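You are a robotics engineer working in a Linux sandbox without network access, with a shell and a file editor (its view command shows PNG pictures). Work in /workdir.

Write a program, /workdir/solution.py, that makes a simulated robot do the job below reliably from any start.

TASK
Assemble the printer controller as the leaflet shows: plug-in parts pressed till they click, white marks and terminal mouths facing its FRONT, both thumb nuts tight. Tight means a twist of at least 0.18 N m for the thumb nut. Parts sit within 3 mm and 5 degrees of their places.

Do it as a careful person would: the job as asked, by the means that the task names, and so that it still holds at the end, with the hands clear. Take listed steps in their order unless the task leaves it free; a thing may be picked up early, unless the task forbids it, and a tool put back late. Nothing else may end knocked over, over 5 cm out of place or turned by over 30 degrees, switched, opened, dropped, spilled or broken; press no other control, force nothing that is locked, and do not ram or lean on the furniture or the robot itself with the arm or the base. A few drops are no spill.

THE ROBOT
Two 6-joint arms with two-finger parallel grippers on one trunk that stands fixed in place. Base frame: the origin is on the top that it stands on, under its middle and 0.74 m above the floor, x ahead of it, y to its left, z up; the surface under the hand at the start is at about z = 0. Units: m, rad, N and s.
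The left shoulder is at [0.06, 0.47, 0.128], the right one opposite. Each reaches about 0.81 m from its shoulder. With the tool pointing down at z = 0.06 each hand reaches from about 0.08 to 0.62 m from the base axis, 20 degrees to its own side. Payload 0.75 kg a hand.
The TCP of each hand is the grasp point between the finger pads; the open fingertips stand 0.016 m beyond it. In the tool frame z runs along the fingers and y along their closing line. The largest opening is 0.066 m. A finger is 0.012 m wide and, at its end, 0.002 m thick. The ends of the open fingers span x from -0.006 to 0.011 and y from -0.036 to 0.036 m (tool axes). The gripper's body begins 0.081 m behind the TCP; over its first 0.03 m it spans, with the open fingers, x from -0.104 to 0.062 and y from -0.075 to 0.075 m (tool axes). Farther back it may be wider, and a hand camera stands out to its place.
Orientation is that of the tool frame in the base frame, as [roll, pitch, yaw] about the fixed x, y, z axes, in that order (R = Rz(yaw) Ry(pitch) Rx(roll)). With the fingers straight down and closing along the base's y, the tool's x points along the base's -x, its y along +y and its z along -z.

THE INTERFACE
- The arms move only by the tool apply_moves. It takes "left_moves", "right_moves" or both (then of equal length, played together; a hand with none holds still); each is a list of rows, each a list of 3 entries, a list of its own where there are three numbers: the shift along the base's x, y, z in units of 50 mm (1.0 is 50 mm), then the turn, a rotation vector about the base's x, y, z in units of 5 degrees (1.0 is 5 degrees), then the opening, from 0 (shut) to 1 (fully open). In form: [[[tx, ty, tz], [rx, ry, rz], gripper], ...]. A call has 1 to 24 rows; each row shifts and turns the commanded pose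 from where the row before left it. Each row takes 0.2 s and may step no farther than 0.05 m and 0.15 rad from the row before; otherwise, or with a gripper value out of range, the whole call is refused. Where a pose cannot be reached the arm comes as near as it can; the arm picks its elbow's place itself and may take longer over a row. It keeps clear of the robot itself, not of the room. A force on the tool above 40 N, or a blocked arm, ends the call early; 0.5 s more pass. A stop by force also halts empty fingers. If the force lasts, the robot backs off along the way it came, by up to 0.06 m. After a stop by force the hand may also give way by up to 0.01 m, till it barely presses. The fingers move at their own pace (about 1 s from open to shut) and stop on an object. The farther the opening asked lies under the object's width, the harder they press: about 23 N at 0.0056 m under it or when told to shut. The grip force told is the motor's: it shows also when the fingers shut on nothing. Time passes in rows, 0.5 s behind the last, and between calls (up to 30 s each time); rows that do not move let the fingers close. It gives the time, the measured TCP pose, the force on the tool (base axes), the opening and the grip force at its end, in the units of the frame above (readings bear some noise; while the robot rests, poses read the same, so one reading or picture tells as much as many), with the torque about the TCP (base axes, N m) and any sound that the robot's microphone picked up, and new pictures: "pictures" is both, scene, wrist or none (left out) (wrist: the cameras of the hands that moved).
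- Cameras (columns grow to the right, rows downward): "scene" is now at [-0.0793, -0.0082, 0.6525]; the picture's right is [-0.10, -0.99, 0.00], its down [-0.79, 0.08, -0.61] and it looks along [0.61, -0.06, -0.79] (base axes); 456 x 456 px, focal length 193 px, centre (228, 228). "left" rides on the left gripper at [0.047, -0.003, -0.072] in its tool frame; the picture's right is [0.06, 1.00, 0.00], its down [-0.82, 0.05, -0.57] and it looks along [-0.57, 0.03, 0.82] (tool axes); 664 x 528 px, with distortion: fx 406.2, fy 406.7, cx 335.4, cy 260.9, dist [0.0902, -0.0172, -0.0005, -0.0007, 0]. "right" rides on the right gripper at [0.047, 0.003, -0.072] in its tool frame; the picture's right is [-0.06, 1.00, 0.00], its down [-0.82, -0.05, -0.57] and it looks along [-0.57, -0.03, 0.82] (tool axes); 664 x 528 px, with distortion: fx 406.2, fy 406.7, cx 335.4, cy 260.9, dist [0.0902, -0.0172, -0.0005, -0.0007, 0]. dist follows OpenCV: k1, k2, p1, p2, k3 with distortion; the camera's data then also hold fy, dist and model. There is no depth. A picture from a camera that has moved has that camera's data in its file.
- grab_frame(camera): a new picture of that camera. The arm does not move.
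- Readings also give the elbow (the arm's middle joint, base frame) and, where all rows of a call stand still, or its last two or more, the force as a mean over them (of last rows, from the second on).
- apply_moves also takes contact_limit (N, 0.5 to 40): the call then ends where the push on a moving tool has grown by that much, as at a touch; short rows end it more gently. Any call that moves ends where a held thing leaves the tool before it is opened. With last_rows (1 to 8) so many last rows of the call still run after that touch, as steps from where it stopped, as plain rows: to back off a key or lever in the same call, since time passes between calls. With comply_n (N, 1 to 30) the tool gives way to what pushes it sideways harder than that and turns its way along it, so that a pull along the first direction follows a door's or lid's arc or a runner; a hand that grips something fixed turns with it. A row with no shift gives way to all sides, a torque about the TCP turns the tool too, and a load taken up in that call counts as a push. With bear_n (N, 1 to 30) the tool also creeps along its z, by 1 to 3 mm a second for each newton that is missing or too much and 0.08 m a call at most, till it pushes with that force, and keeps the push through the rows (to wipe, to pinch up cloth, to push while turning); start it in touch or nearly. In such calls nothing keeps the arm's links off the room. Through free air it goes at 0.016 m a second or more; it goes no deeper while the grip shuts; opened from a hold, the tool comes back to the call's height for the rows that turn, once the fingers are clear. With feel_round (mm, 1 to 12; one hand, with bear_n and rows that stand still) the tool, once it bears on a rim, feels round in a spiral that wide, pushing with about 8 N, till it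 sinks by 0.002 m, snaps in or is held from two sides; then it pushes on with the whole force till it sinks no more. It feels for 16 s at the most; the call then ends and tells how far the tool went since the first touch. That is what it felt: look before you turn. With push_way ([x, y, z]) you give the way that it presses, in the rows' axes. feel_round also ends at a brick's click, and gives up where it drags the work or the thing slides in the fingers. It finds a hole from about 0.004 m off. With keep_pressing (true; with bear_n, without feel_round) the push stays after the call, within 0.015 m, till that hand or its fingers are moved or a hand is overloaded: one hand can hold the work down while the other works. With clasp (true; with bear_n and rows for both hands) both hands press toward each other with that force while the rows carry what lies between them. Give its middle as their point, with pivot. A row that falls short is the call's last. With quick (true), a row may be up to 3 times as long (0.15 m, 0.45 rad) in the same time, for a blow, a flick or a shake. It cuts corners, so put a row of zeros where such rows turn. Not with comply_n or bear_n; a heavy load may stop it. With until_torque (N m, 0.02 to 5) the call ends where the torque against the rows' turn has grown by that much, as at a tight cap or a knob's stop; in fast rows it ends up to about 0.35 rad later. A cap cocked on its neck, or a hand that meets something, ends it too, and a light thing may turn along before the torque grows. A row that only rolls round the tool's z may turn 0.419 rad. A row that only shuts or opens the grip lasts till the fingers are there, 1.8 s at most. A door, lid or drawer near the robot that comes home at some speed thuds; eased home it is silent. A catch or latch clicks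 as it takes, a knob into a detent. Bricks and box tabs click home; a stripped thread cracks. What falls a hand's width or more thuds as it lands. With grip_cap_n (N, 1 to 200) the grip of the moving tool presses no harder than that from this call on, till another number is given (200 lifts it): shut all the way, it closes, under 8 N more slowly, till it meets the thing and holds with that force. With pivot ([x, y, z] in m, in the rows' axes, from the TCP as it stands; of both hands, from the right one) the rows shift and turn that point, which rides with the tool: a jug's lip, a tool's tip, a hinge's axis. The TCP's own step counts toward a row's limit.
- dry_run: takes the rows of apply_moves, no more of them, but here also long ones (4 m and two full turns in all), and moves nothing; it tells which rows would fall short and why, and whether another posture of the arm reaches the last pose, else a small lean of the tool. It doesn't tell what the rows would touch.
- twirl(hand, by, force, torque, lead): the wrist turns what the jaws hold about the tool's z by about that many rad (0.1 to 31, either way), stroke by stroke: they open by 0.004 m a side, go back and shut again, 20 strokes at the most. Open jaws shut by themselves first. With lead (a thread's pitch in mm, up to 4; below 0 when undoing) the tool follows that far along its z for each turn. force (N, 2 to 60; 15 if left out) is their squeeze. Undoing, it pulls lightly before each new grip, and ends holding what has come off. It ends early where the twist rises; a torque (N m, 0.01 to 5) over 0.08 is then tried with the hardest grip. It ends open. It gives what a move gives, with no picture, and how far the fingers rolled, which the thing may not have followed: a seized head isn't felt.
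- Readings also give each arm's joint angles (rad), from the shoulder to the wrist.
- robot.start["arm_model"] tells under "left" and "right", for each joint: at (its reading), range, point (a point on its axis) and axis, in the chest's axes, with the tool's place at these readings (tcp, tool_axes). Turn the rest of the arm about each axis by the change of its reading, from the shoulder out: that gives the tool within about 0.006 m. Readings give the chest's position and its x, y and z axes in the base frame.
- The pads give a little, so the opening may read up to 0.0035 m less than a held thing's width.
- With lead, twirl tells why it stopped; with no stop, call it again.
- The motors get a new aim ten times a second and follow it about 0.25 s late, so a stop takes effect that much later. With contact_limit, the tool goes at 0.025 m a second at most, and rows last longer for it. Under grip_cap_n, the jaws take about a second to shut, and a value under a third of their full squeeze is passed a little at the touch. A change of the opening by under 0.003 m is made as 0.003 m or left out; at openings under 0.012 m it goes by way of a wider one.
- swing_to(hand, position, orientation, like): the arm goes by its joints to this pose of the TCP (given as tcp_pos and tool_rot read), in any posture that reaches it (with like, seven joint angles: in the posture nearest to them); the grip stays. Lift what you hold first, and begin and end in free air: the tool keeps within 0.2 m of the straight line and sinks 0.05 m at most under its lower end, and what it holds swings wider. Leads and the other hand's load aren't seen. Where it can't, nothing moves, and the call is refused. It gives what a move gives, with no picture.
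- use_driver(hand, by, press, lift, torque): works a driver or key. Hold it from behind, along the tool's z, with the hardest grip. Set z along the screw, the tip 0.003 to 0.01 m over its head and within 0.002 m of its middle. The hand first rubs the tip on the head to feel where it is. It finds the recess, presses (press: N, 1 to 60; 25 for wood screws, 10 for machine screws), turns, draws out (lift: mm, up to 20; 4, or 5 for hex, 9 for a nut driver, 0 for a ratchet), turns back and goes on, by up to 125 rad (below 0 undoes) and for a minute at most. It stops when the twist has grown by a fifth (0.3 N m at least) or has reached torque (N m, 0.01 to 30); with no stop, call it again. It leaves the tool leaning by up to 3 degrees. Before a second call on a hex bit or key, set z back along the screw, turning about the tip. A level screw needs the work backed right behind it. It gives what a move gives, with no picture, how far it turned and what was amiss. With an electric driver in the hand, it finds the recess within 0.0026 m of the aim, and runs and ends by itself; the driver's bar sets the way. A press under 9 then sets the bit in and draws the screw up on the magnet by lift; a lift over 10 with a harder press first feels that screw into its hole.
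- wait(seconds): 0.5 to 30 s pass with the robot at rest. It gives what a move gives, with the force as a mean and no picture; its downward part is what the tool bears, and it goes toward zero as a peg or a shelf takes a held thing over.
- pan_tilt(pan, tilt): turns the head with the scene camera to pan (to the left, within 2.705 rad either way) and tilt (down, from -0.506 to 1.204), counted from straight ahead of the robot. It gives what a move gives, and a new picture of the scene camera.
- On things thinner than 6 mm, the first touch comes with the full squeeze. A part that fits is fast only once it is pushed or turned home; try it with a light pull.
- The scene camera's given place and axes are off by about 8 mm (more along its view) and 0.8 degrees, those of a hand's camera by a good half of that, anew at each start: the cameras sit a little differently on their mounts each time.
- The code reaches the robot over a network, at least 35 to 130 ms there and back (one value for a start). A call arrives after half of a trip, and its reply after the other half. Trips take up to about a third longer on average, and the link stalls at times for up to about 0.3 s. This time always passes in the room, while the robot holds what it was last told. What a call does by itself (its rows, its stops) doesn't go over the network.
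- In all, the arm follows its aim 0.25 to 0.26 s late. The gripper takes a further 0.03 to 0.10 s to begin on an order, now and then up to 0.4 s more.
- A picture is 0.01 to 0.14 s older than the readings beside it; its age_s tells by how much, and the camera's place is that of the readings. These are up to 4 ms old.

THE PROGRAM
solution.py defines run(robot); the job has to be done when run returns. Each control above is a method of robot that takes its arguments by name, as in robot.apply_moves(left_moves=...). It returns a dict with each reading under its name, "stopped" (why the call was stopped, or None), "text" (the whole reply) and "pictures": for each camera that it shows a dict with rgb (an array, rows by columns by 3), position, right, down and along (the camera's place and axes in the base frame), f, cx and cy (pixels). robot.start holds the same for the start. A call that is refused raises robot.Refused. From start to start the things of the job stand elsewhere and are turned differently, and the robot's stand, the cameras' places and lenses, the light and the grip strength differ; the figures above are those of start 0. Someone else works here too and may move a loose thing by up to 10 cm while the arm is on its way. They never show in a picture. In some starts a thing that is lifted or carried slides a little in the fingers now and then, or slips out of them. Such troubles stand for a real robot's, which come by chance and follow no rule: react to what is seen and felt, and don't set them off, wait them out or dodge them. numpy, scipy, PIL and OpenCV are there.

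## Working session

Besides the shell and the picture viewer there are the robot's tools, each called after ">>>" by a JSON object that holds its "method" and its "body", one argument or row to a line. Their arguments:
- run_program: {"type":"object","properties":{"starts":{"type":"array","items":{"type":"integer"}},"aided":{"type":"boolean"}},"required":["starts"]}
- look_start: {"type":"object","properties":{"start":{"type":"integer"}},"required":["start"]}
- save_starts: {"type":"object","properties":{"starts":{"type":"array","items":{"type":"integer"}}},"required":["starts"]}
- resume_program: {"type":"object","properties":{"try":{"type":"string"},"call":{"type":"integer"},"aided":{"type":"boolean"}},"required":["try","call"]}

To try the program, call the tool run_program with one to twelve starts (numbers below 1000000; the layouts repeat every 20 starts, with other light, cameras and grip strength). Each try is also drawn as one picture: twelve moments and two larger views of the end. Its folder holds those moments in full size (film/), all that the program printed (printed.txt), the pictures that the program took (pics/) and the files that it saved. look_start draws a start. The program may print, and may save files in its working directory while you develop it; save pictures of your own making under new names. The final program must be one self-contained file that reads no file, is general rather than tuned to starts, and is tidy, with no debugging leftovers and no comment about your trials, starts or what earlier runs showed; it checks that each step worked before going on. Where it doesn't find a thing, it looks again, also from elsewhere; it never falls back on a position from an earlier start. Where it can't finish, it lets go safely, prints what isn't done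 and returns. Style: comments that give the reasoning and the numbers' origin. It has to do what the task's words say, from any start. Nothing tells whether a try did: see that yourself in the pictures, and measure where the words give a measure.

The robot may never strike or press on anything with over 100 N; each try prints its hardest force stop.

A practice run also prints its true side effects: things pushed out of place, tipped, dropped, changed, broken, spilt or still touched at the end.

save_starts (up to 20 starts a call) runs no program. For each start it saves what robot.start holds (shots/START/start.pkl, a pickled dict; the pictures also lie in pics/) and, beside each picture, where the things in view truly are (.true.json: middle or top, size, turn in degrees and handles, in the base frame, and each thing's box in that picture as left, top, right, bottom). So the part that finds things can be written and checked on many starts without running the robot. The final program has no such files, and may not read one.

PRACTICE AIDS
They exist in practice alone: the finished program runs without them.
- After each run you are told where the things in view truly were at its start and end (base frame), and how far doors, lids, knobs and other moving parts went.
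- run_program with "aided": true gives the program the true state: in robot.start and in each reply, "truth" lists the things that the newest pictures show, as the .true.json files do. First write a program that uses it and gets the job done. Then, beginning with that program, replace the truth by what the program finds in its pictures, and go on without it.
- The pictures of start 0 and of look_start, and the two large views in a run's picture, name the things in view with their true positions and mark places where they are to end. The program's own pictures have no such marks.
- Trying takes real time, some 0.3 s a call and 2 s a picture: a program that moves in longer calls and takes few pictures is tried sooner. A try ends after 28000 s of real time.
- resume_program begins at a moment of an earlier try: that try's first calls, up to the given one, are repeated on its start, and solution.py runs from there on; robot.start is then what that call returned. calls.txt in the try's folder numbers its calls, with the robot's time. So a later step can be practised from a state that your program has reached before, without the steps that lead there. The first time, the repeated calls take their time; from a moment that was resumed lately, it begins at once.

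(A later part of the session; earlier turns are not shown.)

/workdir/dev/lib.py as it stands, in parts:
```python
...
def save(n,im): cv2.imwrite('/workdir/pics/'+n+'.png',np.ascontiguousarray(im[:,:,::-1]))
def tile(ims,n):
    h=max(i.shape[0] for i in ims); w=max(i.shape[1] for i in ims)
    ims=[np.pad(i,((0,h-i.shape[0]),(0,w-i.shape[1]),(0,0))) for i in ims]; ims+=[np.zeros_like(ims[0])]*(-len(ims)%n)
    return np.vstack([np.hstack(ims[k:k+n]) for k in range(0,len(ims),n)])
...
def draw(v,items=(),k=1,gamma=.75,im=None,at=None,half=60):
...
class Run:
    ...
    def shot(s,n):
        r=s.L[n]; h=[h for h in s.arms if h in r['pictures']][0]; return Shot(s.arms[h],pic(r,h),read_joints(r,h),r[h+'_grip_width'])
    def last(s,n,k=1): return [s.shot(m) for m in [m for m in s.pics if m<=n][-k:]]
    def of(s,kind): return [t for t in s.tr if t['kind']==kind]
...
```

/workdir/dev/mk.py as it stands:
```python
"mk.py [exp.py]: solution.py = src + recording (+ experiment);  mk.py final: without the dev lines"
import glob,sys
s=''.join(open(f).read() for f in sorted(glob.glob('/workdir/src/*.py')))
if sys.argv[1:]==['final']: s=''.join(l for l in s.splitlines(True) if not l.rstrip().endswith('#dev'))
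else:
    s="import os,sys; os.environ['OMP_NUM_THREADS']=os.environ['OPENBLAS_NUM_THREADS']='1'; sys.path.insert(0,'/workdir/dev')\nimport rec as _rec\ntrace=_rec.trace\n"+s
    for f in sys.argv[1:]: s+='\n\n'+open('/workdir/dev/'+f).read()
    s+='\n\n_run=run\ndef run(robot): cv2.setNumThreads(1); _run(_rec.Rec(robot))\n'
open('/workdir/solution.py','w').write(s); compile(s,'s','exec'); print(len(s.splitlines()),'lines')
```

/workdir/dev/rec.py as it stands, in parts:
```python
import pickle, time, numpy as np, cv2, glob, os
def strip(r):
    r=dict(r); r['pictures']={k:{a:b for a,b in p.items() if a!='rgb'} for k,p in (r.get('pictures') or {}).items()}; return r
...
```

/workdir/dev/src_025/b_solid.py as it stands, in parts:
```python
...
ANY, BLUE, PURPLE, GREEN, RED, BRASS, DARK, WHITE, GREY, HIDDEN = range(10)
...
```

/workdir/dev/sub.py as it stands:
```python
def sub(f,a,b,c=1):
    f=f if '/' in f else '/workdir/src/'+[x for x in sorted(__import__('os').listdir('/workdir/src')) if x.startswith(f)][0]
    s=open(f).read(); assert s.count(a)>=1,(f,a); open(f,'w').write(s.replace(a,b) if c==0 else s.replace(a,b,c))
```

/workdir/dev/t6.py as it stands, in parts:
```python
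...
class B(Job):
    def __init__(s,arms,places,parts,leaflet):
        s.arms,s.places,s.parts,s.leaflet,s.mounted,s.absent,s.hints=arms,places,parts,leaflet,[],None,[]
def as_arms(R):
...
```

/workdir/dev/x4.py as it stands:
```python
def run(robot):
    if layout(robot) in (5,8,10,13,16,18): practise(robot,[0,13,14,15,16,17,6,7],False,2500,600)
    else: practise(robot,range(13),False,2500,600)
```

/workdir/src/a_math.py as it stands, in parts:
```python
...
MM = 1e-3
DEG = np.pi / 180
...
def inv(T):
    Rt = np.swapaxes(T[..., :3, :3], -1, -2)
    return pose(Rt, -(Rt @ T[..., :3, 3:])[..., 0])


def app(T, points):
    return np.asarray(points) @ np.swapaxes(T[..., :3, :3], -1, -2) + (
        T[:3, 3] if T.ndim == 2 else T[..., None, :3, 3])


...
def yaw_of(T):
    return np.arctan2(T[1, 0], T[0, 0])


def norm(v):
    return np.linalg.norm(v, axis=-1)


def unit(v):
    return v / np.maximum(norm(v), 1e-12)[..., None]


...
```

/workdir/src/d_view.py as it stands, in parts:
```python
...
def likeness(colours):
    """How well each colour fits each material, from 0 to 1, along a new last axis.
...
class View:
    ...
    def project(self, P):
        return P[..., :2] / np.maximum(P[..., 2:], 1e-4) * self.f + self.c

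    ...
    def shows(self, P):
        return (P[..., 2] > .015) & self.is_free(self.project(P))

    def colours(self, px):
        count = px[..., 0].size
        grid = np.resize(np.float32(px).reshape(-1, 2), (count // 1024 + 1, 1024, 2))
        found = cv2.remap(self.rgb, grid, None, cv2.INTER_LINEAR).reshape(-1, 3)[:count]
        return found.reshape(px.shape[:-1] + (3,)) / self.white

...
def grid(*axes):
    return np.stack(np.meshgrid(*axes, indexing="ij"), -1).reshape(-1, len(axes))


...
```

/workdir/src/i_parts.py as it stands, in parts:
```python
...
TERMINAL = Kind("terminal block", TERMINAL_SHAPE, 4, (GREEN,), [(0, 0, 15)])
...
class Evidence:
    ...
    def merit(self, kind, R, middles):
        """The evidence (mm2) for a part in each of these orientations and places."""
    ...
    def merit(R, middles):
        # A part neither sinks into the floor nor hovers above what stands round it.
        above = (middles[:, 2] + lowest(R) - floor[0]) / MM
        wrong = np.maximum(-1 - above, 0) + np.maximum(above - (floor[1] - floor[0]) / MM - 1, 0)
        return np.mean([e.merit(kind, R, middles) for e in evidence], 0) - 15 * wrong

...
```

```bash
cd /workdir/dev; python tv.py 027_start1 407 630 | cut -c1-210
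```

```text
407 ckpt 6 984.0
407 seat 6 red fuse
414 stock 3 red  472,-239,11 t90 w1.01 a0.78 l0.4
414 move red fuse right via cost 9.2 tilt 90 lean 2/0 w 18.5 gap 3.5 tip [ 1  0 13] y [ 0 -1  0] z [-1.  0. -0.]
417 before [-0.3 0.1 0.1 | -0 -0 0] a 0.74 n 205 
425 gripped 17.8 of 18.5 [-0.6 -0.  -0.7]
428 held [-0.1 0.3 0.1 | -0 0 0] a 0.64 n 150 w 17.8 near 0.72
430 held [-0.1 0.2 0.1 | -0 0 0] a 0.57 n 155 w 17.8 near 0.73
444 stock 3 red  225,-8,11 t91 w0.91 a0.73 l0.4
444 move red fuse left final cost 8.1 tilt 91 lean 39/53 w 18.5 gap 3.5 tip [-2  0 12] y [0 1 0] z [ 0.8  0.  -0.6]
447 before [-0.1 -0.4 0.1 | 0 -0 -1] a 0.60 n 184 
459 gripped 17.8 of 18.5 [-0.3  0.  -0.6]
462 held [0.5 0.0 0.2 | 0 0 -0] a 0.60 n 116 w 17.8 near 0.69
465 held [-0.1 -0.0 -0.3 | -0 -0 0] a 0.72 n 121 w 17.8 near 0.66
465 chassis [0.1 -0.2 0.3 | -0 -0 1] a 0.40 n 184 
469 held [-0.6 0.0 -0.1 | -0 -0 0] a 0.40 n 112 w 17.8 near 0.64
469 chassis [-0.3 1.0 0.4 | 0 -0 -1] a 0.49 n 1126 
476 held [-0.0 -0.0 -0.1 | 0 0 -0] a 0.38 n 112 w 17.8 near 0.64
486 hover [-0.5 0.2 7.3 | -0 -0 0] 
488 borne [0.5 0.2 6.1 | 0 -0 -0] 
489 borne [1.8 1.2 3.2 | 0 -0 -1] the left tool went since the first touch: [0.0011, -0.0015, -0.0027]
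497 result [0.3 -0.2 2.8 | 6 0 0] a 0.69 col 57
497 move red fuse right final cost 0.1 tilt 6 lean 6/0 w 5.4 gap 3.5 tip [0 0 9] y [-1  0  0] z [ 0.  0. -1.]
502 before [0.4 -0.9 -0.1 | 0 0 -0] a 0.73 n 153 
507 gripped 4.3 of 5.4 [-0.5  0.  -0.8]
508 righted [1.0 0.3 3.2 | 1 0 -180] 
509 pressed [-0.6 1.8 -1.0 | -1 1 -180] heard: snap
518 result [-0.3 -0.0 -0.8 | -0 1 0] a 0.57 col 33
519 ckpt 7 1202.2
519 seat 7 blue fuse
525 stock 3 blue 312,-373,13 t111 w0.79 a0.78 l0.6
525 move blue fuse right via cost 8.7 tilt 111 lean 24/1 w 18.5 gap 3.5 tip [-2  0 11] y [ 0 -1  0] z [-1.   0.   0.3]
529 before [0.3 0.0 -0.0 | -0 0 0] a 0.76 n 218 
538 gripped 17.8 of 18.5 [-0.3  0.  -0.5]
541 held [-0.1 0.2 -0.1 | 0 -0 0] a 0.71 n 131 w 17.8 near 0.68
546 held [-0.1 0.2 -0.1 | 0 -0 0] a 0.74 n 128 w 17.8 near 0.64
563 stock 3 blue 238,-63,11 t89 w1.04 a0.75 l0.4
563 move blue fuse right final cost 7.6 tilt 89 lean 37/52 w 18.5 gap 3.5 tip [ 2  0 12] y [ 0 -1  0] z [-0.8  0.  -0.6]
570 before [0.1 -0.8 -0.1 | -0 0 0] a 0.73 n 184 
575 gripped 17.8 of 18.5 [-1.   0.  -0.5]
578 held [0.3 0.1 0.3 | 0 0 -0] a 0.68 n 120 w 17.8 near 0.72
581 held [0.0 0.2 -0.2 | -0 0 0] a 0.59 n 120 w 17.8 near 0.56
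584 held [0.2 0.2 -0.1 | -0 -0 0] a 0.79 n 120 w 17.8 near 0.62
592 hover [0.0 0.3 7.3 | 0 -0 -0] 
594 borne [-0.4 -0.8 5.0 | -0 0 0] 
595 borne [1.1 -0.4 2.7 | 0 1 -0] the right tool went since the first touch: [0.0, -0.0021, -0.0025]
604 result [0.3 0.0 3.6 | 2 12 -1] a 0.73 col 42
604 move blue fuse right final cost 0.1 tilt 12 lean 12/0 w 5.4 gap 3.5 tip [0 0 9] y [-1  0  0] z [ 0.  0. -1.]
609 before [-0.3 0.4 -0.1 | 0 -0 0] a 0.62 n 139 
617 gripped 4.3 of 5.4 [ 0.5 -0.  -1. ]
618 righted [-0.8 -0.2 3.9 | 0 1 -1] 
619 pressed [-2.2 1.5 -0.7 | 1 1 -1] heard: snap
628 result [-0.7 -0.4 0.1 | -3 4 0] a 0.62 col 51
629 ckpt 8 1455.6
629 seat 8 network module
```

```bash
cd /workdir/dev; python tv.py 027_start1 787 960 | cut -c1-200
```

```text
787 ckpt 10 1785.0
787 seat 10 terminal block
796 stock 3 term 209,-293,16 t93 w1.09 a0.72 l0.3
796 move terminal block right via cost 7.4 tilt 93 lean 4/0 w 17.5 gap 3.5 tip [ 0 -1 12] y [1 0 0] z [-0. -1. -0.]
799 before [0.5 0.0 -0.0 | 0 -0 -0] a 0.75 n 228 
805 gripped 16.9 of 17.5 [-0.8  0.  -0.5]
808 held [-0.2 0.1 -0.1 | -0 0 0] a 0.61 n 131 w 16.9 near 0.68
811 held [-0.2 0.5 0.0 | 0 0 0] a 0.86 n 118 w 16.9 near 0.52
826 stock 3 term 230,-130,15 t88 w1.06 a0.69 l0.3
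826 move terminal block right via cost 4.2 tilt 88 lean 35/52 w 17.5 gap 3.5 tip [ 0  0 12] y [1 0 0] z [-0.  -0.8 -0.6]
830 before [0.1 -0.3 -0.1 | 1 0 1] a 0.78 n 227 
836 gripped 16.9 of 17.5 [ 0.1  0.  -0. ]
839 held [-0.0 0.1 0.3 | 0 -0 -0] a 0.66 n 125 w 16.9 near 0.60
842 held [1.0 0.1 1.2 | -0 -0 0] a 0.54 n 112 w 16.7 near 0.49
856 stock 3 term 148,-199,-1 t0 w0.57 a0.77 l0.0
862 stock 6 term 148,-199,-1 t0 w0.57 a0.73 l0.0
862 move terminal block right final cost 0.1 tilt 0 lean 8/7 w 12.7 gap 3.5 tip [ 2  0 11] y [ 0 -1  0] z [-0.1  0.  -1. ]
867 before [-0.0 -0.1 -0.1 | 1 0 0] a 0.77 n 238 
873 gripped 11.9 of 12.7 [ 0.  -0.  -0.3]
876 held [-0.3 0.4 0.0 | -0 -0 0] a 0.81 n 103 w 11.9 near 0.70
878 held [0.1 -0.2 -0.0 | 0 -0 -0] a 0.66 n 107 w 11.9 near 0.67
883 held [0.2 -0.2 -0.2 | 0 -0 -0] a 0.73 n 113 w 11.9 near 0.62
887 hover [-0.1 -0.1 8.5 | 0 -0 -0] 
889 borne [-1.9 0.3 -0.1 | 0 0 0] 
890 pressed [-2.7 1.3 -1.3 | 0 1 -0] 
891 rocked [-3.1 1.5 -1.3 | 1 2 -0] 
892 rocked [-2.6 1.4 -1.6 | 0 -1 -0] stops so far: 1, the hardest at 40 N stopped in row 5 (right hand): the force on the tool passed its limit at 
893 rocked [-2.7 2.2 -1.7 | 1 -2 -0] stops so far: 1, the hardest at 40 N
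894 rocked [-2.6 2.1 -1.8 | 1 -4 -0] stops so far: 2, the hardest at 40 N stopped in row 2 (right hand): the force on the tool passed its limit at 
895 rocked [-4.9 2.5 -1.7 | 2 7 -0] stops so far: 2, the hardest at 40 N
896 rocked [-6.0 2.6 -1.7 | 2 11 -0] stops so far: 2, the hardest at 40 N
897 rocked [-6.8 2.8 -1.1 | 2 14 -1] stops so far: 2, the hardest at 40 N
898 rocked [-7.5 3.0 -0.6 | 3 17 -0] stops so far: 2, the hardest at 40 N
899 rocked [-7.3 3.0 -1.4 | 2 9 -0] stops so far: 3, the hardest at 40 N stopped in row 5 (right hand): the force on the tool passed its limit at 
908 chassis [1.4 0.6 1.5 | 1 0 -0] a 0.37 n 3000 
908 chassis [0.2 0.1 -0.4 | 0 0 -0] a 0.48 n 2161 
908 result [-1.2 -0.2 1.6 | -0 -0 -1] a 0.51 col 84
908 move terminal block left final cost 0.0 tilt 0 lean 0/0 w 12.7 gap 3.5 tip [ 0  0 11] y [ 0 -1  0] z [ 0.  0. -1.]
913 before [0.9 0.4 0.2 | -0 0 0] a 0.69 n 181 
918 gripped 11.9 of 12.7 [ 0.7  0.  -1.5]
919 righted [-1.1 1.2 3.5 | -0 -0 -0] stops so far: 3, the hardest at 40 N
920 pressed [1.2 1.4 2.3 | 1 -2 -0] stops so far: 3, the hardest at 40 N
921 rocked [1.7 1.6 2.3 | 1 -2 -0] stops so far: 3, the hardest at 40 N
922 rocked [2.6 1.7 1.9 | 1 -5 -0] stops so far: 3, the hardest at 40 N
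923 rocked [3.9 1.9 1.5 | 2 -8 0] stops so far: 3, the hardest at 40 N
924 rocked [4.9 1.8 1.0 | 2 -11 0] stops so far: 3, the hardest at 40 N
925 rocked [4.4 2.1 1.6 | 1 -3 0] stops so far: 4, the hardest at 40 N stopped in row 6 (left hand): the force on the tool passed its limit at 4
926 rocked [4.8 2.1 1.3 | 2 -1 0] stops so far: 4, the hardest at 40 N
927 rocked [4.5 2.4 1.2 | 2 1 -0] stops so far: 5, the hardest at 41 N stopped in row 3 (left hand): the force on the tool passed its limit at 4
928 rocked [4.8 2.5 1.1 | 2 3 0] stops so far: 5, the hardest at 41 N
929 rocked [5.8 2.8 0.7 | 3 -6 0] stops so far: 5, the hardest at 41 N
938 result [-0.4 -0.6 1.0 | -0 1 1] a 0.62 col 117
938 move terminal block left final cost 0.1 tilt 1 lean 1/0 w 12.7 gap 3.5 tip [ 3  0 11] y [0 1 0] z [ 0.  0. -1.]
942 before [-0.2 0.0 0.3 | -0 0 0] a 0.50 n 182 
947 gripped 11.9 of 12.7 [ 0.4 -0.   0.7]
948 righted [-0.4 -0.7 0.9 | -0 0 1] stops so far: 5, the hardest at 41 N
949 pressed [1.8 0.5 -0.6 | 1 -2 1] stops so far: 5, the hardest at 41 N
950 rocked [2.1 0.7 -0.6 | 1 -2 1] stops so far: 5, the hardest at 41 N
951 rocked [1.4 0.8 -0.2 | 1 1 1] stops so far: 6, the hardest at 41 N stopped in row 5 (left hand): the force on the tool passed its limit at 4
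952 rocked [2.2 0.8 0.2 | 1 3 1] stops so far: 6, the hardest at 41 N
953 rocked [2.1 1.1 0.5 | 1 5 1] stops so far: 7, the hardest at 41 N stopped in row 3 (left hand): the force on the tool passed its limit at 4
954 rocked [3.7 1.0 -1.1 | 2 -5 1] stops so far: 7, the hardest at 41 N
955 rocked [5.0 1.2 -1.4 | 3 -9 1] stops so far: 7, the hardest at 41 N
956 rocked [6.6 1.7 -2.0 | 3 -12 1] stops so far: 7, the hardest at 41 N
957 rocked [7.7 1.7 -2.4 | 3 -15 2] stops so far: 7, the hardest at 41 N
958 rocked [6.8 1.7 -2.2 | 3 -7 2] stops so far: 8, the hardest at 41 N stopped in row 6 (left hand): the force on the tool passed its limit at 4
```

```bash
cd /workdir/dev; cat > u1.py <<'E'
from lib import *
R=Run('027_start1'); T=[t for t in R.of('stock') if t['n']==862][0]['parts'][0][1]
shots=R.last(862,6); ims=[draw(s,[],k=4,at=app(T,TERMINAL.middle),half=40) for s in shots]
ims+=[draw(R.shot(n),[],k=2,at=app(R.shot(n).T,[0,-.012,.09]),half=80) for n in R.pics if 873<=n<=883]
shots2=R.last(908,2); ims+=[draw(s,[],k=4,at=np.array([.312,.013,.037]),half=40) for s in shots2]
save('a',tile(ims,4))
for s in shots: print((T[:3,:3].T@unit(s.T[:3,3]-T[:3,3])).round(2))
print([ (u['centre'],u['yaw'],u['tilt']) for r in R.L[820:863] for u in r.get('truth',[]) if 'term' in u['name'] and norm(np.array(u['centre'][:2])-T[:2,3])<.13][::5], yaw_of(T)/DEG)
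E
python u1.py
```

```text
[-0.16  0.21  0.97]
[-0.1  -0.17  0.98]
[-0.21 -0.04  0.98]
[-0.2   0.08  0.98]
[-0.21  0.17  0.96]
[-0.18 -0.12  0.98]
[([0.229, -0.116, 0.016], 180.0, 90), ([0.229, -0.116, 0.016], 180.0, 90), ([0.229, -0.116, 0.016], 180.0, 90), ([0.229, -0.116, 0.016], 180.0, 90), ([0.147, -0.194, 0.041], 91.0, 5), ([0.147, -0.196, 0.011], 90.0, 0), ([0.147, -0.196, 0.011], 90.0, 0), ([0.147, -0.196, 0.011], 90.0, 0), ([0.147, -0.196, 0.011], 90.0, 0)] -90.11501184589424
```

View /workdir/pics/a.png

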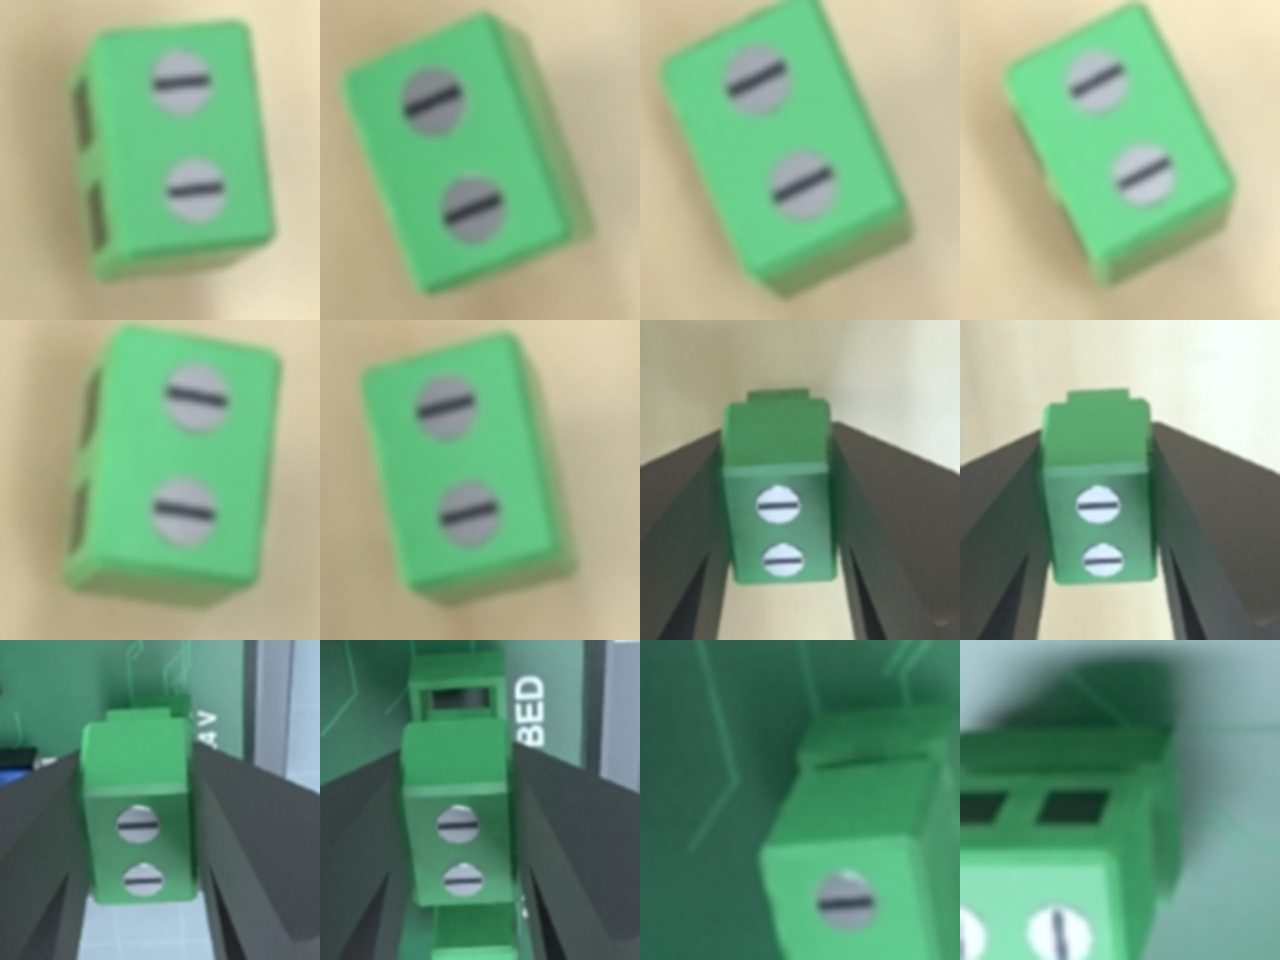

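```bash
cd /workdir/dev; cat > u2.py <<'E'
from lib import *
def mouths(T,shots):
    out=[]
    for shot in shots:
        eye=unit(app(inv(T),shot.T[:3,3])-TERMINAL.middle); front=-np.sign(eye[1])
        holes,wall=(app(inv(shot.T)@T,grid(x,[-front*6.35],z)*MM) for x,z in (((-5,-3.4,3.4,5),(12.6,13.6,14.6)),((-5,0,5),(8.6,18.8))))
        if not shot.shows(np.vstack([holes,wall])).all(): continue
        holes,wall=shot.colours(shot.project(holes)),shot.colours(shot.project(wall))
        out.append((abs(eye[1]),front,1-np.median(holes[:,1])/np.median(wall[:,1]),likeness(wall)[:,GREEN].mean()))
    return out
rows=[]
for d in sorted(glob.glob('/workdir/runs/025*'))+['027_start1']:
    if 'start4' in d: continue
    R=Run(d)
    for t in R.of('stock'):
        if t['shots'] not in (3,6): continue
        for p in t['parts']:
            if p[0].startswith('term'):
                o=mouths(p[1],R.last(t['n'],t['shots'])); rows+=[(*x,p[4]) for x in o]
                if p[4]<.15: print(d[-8:],t['n'],'lead %.2f'%p[4],' '.join('%.2f:%+d:%.2f(%.1f)'%x for x in o))
rows=np.array(rows)
for lo,hi in ((.1,.15),(.15,.2),(.2,.3),(.3,.5),(.5,1)):
    for f in (1,-1):
        k=(rows[:,0]>=lo)&(rows[:,0]<hi)&(rows[:,1]==f)&(rows[:,3]>.5)&(rows[:,4]>.05)
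        if k.any(): print(lo,hi,f,k.sum(),np.percentile(rows[k,2],[0,10,50,90,100]))
E
python u2.py
```

```text
5_start1 1426 lead 0.04 0.97:+1:0.76(1.0) 0.88:+1:0.55(1.0) 0.80:+1:0.72(1.0) 0.79:+1:0.71(1.0)
5_start1 1620 lead 0.07 0.94:+1:0.65(1.0) 0.93:+1:0.75(1.0) 0.83:+1:0.76(1.0)
5_start1 1627 lead 0.08 0.94:+1:0.65(1.0) 0.94:+1:0.74(1.0) 0.83:+1:0.76(1.0) 0.85:+1:0.54(1.0) 0.82:+1:0.74(1.0) 0.83:+1:0.67(1.0)
5_start1 1654 lead 0.03 0.51:+1:0.70(1.0) 0.16:-1:0.03(0.7) 0.06:+1:0.02(0.5)
5_start1 1660 lead 0.04 0.52:+1:0.70(1.0) 0.15:-1:0.04(0.7) 0.06:+1:0.04(0.8) 0.40:-1:0.02(1.0) 0.02:-1:0.02(1.0) 0.53:+1:0.73(1.0)
_start10 1024 lead 0.00 0.25:+1:0.01(0.7) 0.44:-1:0.66(1.0) 0.03:+1:0.00(1.0)
_start10 1032 lead 0.10 0.23:-1:0.02(0.8) 0.46:+1:0.65(1.0) 0.02:-1:0.00(0.9) 0.59:-1:0.01(1.0) 0.45:+1:0.65(1.0) 0.11:+1:0.21(0.7)
_start10 1105 lead 0.00 0.15:-1:0.23(1.0) 0.02:+1:0.05(0.9) 0.50:+1:0.02(1.0)
_start10 1111 lead 0.05 0.14:+1:0.30(1.0) 0.02:-1:0.05(1.0) 0.50:-1:0.02(1.0) 0.23:-1:0.05(0.8) 0.16:+1:0.28(0.9) 0.21:-1:-0.00(0.8)
_start10 1151 lead 0.05 0.01:-1:-0.12(0.9) 0.47:+1:0.62(1.0) 0.23:-1:0.01(1.0)
_start10 1158 lead 0.08 0.00:-1:-0.12(0.9) 0.48:+1:0.61(1.0) 0.22:-1:0.00(1.0) 0.44:-1:0.04(1.0) 0.09:+1:0.17(0.8) 0.52:+1:0.62(1.0)
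_start10 1196 lead 0.07 0.00:+1:0.00(1.0) 0.06:+1:0.03(0.6) 0.52:-1:-0.02(1.0)
_start10 1203 lead 0.05 0.00:+1:-0.00(1.0) 0.05:+1:-0.03(0.9) 0.53:-1:-0.02(1.0) 0.56:+1:0.66(1.0) 0.42:+1:0.55(1.0) 0.25:-1:-0.02(0.9)
_start10 1243 lead 0.09 0.11:+1:0.02(0.8) 0.45:-1:-0.01(1.0) 0.20:+1:0.39(1.0)
_start10 1249 lead 0.14 0.10:+1:0.02(0.8) 0.46:-1:-0.03(1.0) 0.19:+1:0.38(1.0) 0.57:+1:0.71(1.0) 0.35:-1:0.03(1.0) 0.25:-1:-0.01(1.0)
_start10 1295 lead 0.04 0.10:-1:0.06(0.8) 0.52:+1:0.63(1.0) 0.11:+1:0.11(0.3)
_start10 1301 lead 0.06 0.10:-1:0.07(0.7) 0.53:+1:0.63(1.0) 0.12:+1:0.08(0.4) 0.51:-1:-0.02(1.0) 0.24:-1:0.03(0.7) 0.17:+1:0.35(0.5)
_start10 1336 lead 0.07 0.10:+1:0.01(0.8) 0.52:-1:-0.01(1.0) 0.17:+1:0.36(1.0)
_start10 1343 lead 0.09 0.08:+1:0.00(0.9) 0.54:-1:0.01(1.0) 0.15:+1:0.37(1.0) 0.57:+1:0.72(1.0) 0.39:-1:0.03(1.0) 0.21:-1:-0.01(0.7)
_start10 1388 lead 0.01 0.00:-1:-0.01(1.0) 0.56:-1:0.67(1.0) 0.17:-1:0.18(0.5)
_start10 1394 lead 0.10 0.00:+1:-0.01(1.0) 0.56:+1:0.66(1.0) 0.18:+1:0.18(0.4) 0.38:-1:0.03(1.0) 0.43:-1:0.02(1.0) 0.30:+1:0.47(1.0)
_start10 1477 lead 0.13 0.08:+1:-0.01(0.9) 0.56:-1:0.01(1.0) 0.19:-1:-0.04(0.9)
_start10 1527 lead 0.07 0.08:+1:0.19(0.6) 0.52:-1:0.01(1.0) 0.44:+1:0.57(1.0)
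_start10 1533 lead 0.07 0.08:+1:0.19(0.5) 0.52:-1:0.01(1.0) 0.44:+1:0.57(1.0) 0.16:-1:-0.01(1.0) 0.16:-1:0.03(0.8) 0.42:-1:0.01(1.0)
_start10 1582 lead 0.09 0.07:+1:0.09(0.4) 0.16:+1:0.30(0.6) 0.50:-1:0.01(1.0)
_start10 1590 lead 0.14 0.06:+1:0.12(0.3) 0.15:+1:0.30(0.5) 0.51:-1:0.01(1.0) 0.58:+1:0.70(1.0) 0.28:-1:-0.01(1.0) 0.12:-1:0.03(1.0)
_start10 1617 lead 0.15 0.04:-1:0.01(0.9) 0.40:-1:0.00(0.9) 0.59:-1:-0.01(1.0)
_start10 2021 lead 0.08 0.16:+1:0.37(1.0) 0.34:+1:0.60(1.0) 0.33:-1:0.01(1.0)
_start13 1322 lead 0.03 0.20:-1:0.06(0.9) 0.33:+1:0.58(1.0) 0.40:+1:0.61(1.0)
_start13 1329 lead 0.12 0.20:-1:0.06(0.9) 0.33:+1:0.59(1.0) 0.40:+1:0.61(1.0) 0.09:-1:0.01(0.9) 0.34:-1:0.01(0.9) 0.55:-1:-0.03(1.0)
_start13 1719 lead 0.11 0.53:-1:-0.01(1.0) 0.03:+1:-0.01(1.0) 0.08:+1:0.01(0.6)
5_start2 2589 lead 0.10 0.26:-1:0.03(0.9) 0.37:+1:0.60(1.0) 0.24:+1:0.42(0.7)
5_start2 2596 lead 0.14 0.26:-1:0.04(1.0) 0.37:+1:0.60(1.0) 0.24:+1:0.42(0.7) 0.21:-1:0.01(0.7) 0.57:-1:-0.04(1.0) 0.02:-1:0.02(1.0)
5_start2 2770 lead 0.03 0.55:-1:-0.03(1.0) 0.11:+1:0.17(0.7) 0.11:-1:-0.02(0.6)
5_start2 2777 lead 0.11 0.56:-1:-0.02(1.0) 0.11:+1:0.20(0.7) 0.12:-1:-0.01(0.6) 0.47:+1:0.65(1.0) 0.53:+1:0.69(1.0) 0.17:+1:0.37(0.6)
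5_start2 2840 lead 0.05 0.04:-1:0.03(0.9) 0.11:+1:0.17(0.5) 0.53:+1:0.64(1.0)
5_start2 2958 lead 0.14 0.23:-1:-0.00(0.9) 0.28:+1:0.41(0.8) 0.50:+1:0.61(1.0)
5_start8 1698 lead 0.14 0.30:-1:-0.00(1.0) 0.41:+1:0.64(1.0) 0.04:+1:0.03(1.0)
5_start8 1729 lead 0.12 0.04:+1:-0.02(1.0) 0.25:+1:0.46(0.7) 0.42:-1:0.00(1.0)
7_start1 856 lead 0.04 0.22:+1:0.43(0.7) 0.18:-1:0.02(0.5) 0.04:-1:-0.01(0.6)
7_start1 862 lead 0.02 0.22:-1:0.42(0.7) 0.18:+1:0.02(0.5) 0.04:+1:-0.02(0.5) 0.09:-1:0.08(0.6) 0.18:-1:0.30(0.7) 0.13:+1:0.00(0.4)
0.1 0.15 1 8 [0.02 0.02 0.18 0.21 0.23]
0.1 0.15 -1 5 [-0.01 -0.    0.01  0.03  0.03]
0.15 0.2 1 7 [0.3  0.3  0.37 0.37 0.38]
0.15 0.2 -1 4 [-0.04 -0.03 -0.01  0.02  0.03]
0.2 0.3 1 11 [0.36 0.39 0.42 0.46 0.47]
0.2 0.3 -1 20 [-0.02 -0.01  0.01  0.04  0.06]
0.3 0.5 1 21 [0.5  0.55 0.6  0.65 0.68]
0.3 0.5 -1 22 [-0.06 -0.02  0.01  0.03  0.04]
0.5 1 1 20 [0.54 0.62 0.67 0.75 0.76]
0.5 1 -1 275 [-0.07 -0.01  0.    0.01  0.06]
```

```bash
cd /workdir/dev; sed -i 's/s.arms,s.places,s.parts,s.leaflet,s.mounted,s.absent,s.hints=arms,places,parts,leaflet,\[\],None,\[\]/s.arms,s.places,s.parts,s.leaflet,s.mounted,s.absent,s.hints=arms,places,parts,leaflet,[],None,[]; s.left,s.right=arms["left"],arms["right"]; s.left.snaps=s.right.snaps=0/' t6.py; python u3.py
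```

```text
[ 0.15 -0.2   0.01] [(29, 160, -26), (31, 159, 76), (30, 160, -116)]
[ 0.05 -0.3   0.01] [(28, 160, -179), (31, 180, 95), (26, 159, 1)]
[ 0.15 -0.38  0.01] [(18, 160, 121), (21, 180, 26), (21, 180, 78)]
[ 0.3  -0.2   0.01] [(29, 160, 168), (29, 159, 57), (22, 160, -58)]
[ 0.5  -0.3   0.01] [(30, 160, 160), (29, 160, 75), (23, 159, -26)]
(149, 182)
33 (205, 205)
before stock (262, 261) [40.62 61.71]
(319, 357) [  2.71 163.47] 15
0 (319, 357) [ 3.03 52.96]
1 (320, 357) [ 3.97 54.46]
6 (320, 357) [ 4.47 92.25]
9 (320, 357) [ 4.99 94.42]
```

```bash
cd /workdir/dev; python - <<'E'
from sub import sub
sub('i_parts','''        spots, materials, area = kind.looks
        side = (np.einsum''','''        if len(R) > 2000:
            return np.concatenate([self.merit(kind, R[k:k + 1000], middles[k:k + 1000]) for k in range(0, len(R), 1000)])
        spots, materials, area = kind.looks
        side = (np.einsum''')
sub('j_grasps','len(tools) // 500 + 1','len(tools) // 200 + 1')
E
python u3.py | tail -7; MALLOC_MMAP_THRESHOLD_=500000 python u3.py | tail -7; grep -n "def cast" -A22 ../src/b_solid.py
```

```text
33 (205, 205)
before stock (263, 263) [40.62 61.71]
(336, 336) [  2.7  137.93] 15
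0 (337, 336) [ 3.03 45.61]
1 (337, 337) [ 3.97 46.8 ]
6 (337, 337) [ 4.47 83.55]
9 (337, 337) [ 4.99 83.62]
33 (193, 194)
before stock (230, 250) [40.62 61.71]
(209, 329) [  2.7  137.92] 15
0 (209, 329) [ 3.02 45.61]
1 (211, 329) [ 3.96 46.79]
6 (211, 329) [ 4.46 83.54]
9 (211, 329) [ 4.99 83.61]
87:    def cast(self, M, rays):
88-        """Depth and face where each ray (x, y, 1) first meets the solid.
89-
90-        Along a ray the inverse depth of a plane is linear in x and y; a convex
91-        piece is entered at its farthest front plane, if no back plane is nearer.
92-        """
93-        gap = self.gaps(M)
94-        planes = (self.normals @ M[:3, :3].T / gap[:, None]).astype(np.float32)
95-        corners = app(M, self.corners)
96-        spread = (corners[:, :2] / np.maximum(corners[:, 2:], 1e-4)).astype(np.float32)
97-        lo, hi = np.minimum.reduceat(spread, self.starts), np.maximum.reduceat(spread, self.starts)
98-        x, y = rays[:, 0].astype(np.float32), rays[:, 1].astype(np.float32)
99-        piece, ray = np.nonzero((x >= lo[:, :1]) & (x <= hi[:, :1]) & (y >= lo[:, 1:]) & (y <= hi[:, 1:]))
100-        faces = self.faces_of[piece]
101-        near = planes[faces, 0] * x[ray, None] + planes[faces, 1] * y[ray, None] + planes[faces, 2]
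102-        front = gap[faces] < 0
103-        entries = np.where(front, near, np.float32(np.inf))
104-        which, entry = entries.argmin(1), entries.min(1)
105-        hit = np.flatnonzero((entry > np.where(front, np.float32(0), near).max(1)) & np.isfinite(entry))
106-        hit = hit[np.argsort(entry[hit])]
107-        nearness, face = np.full(len(x), 1e-3), np.full(len(x), -1)
108-        nearness[ray[hit]], face[ray[hit]] = entry[hit], faces[hit, which[hit]]
109-        return 1 / nearness, face
```

```bash
cd /workdir/dev; python - <<'E'
s=open('rec.py').read()
s=s.replace("def strip(r):","import ctypes; ctypes.CDLL('libc.so.6').mallopt(-3,2000000)\ndef strip(r):")
open('rec.py','w').write(s)
E
(timeout 560 python t14.py 025_start13 027_start1 > /tmp/a.txt 2>&1 &  timeout 560 python t14.py 025_start10 025_start8 > /tmp/b.txt 2>&1; wait); cat /tmp/a.txt /tmp/b.txt | awk '$(NF-2)>4 || $(NF-1)!="OK"'; cat /tmp/a.txt /tmp/b.txt | wc -l; python mk.py ck.py x4.py
```

```text
t1 8 671 old a0.65 new a0.66 c85 [-0.8 -0.1  0.7] 5 OK 1s
t1 10 908 old a0.51 new a0.60 c109 [-0.5 -0.2  1. ] 180 OK 1s
t1 10 938 old a0.62 new a0.62 c118 [-0.3 -0.5  1. ] 179 OK 1s
55
2545 lines
```

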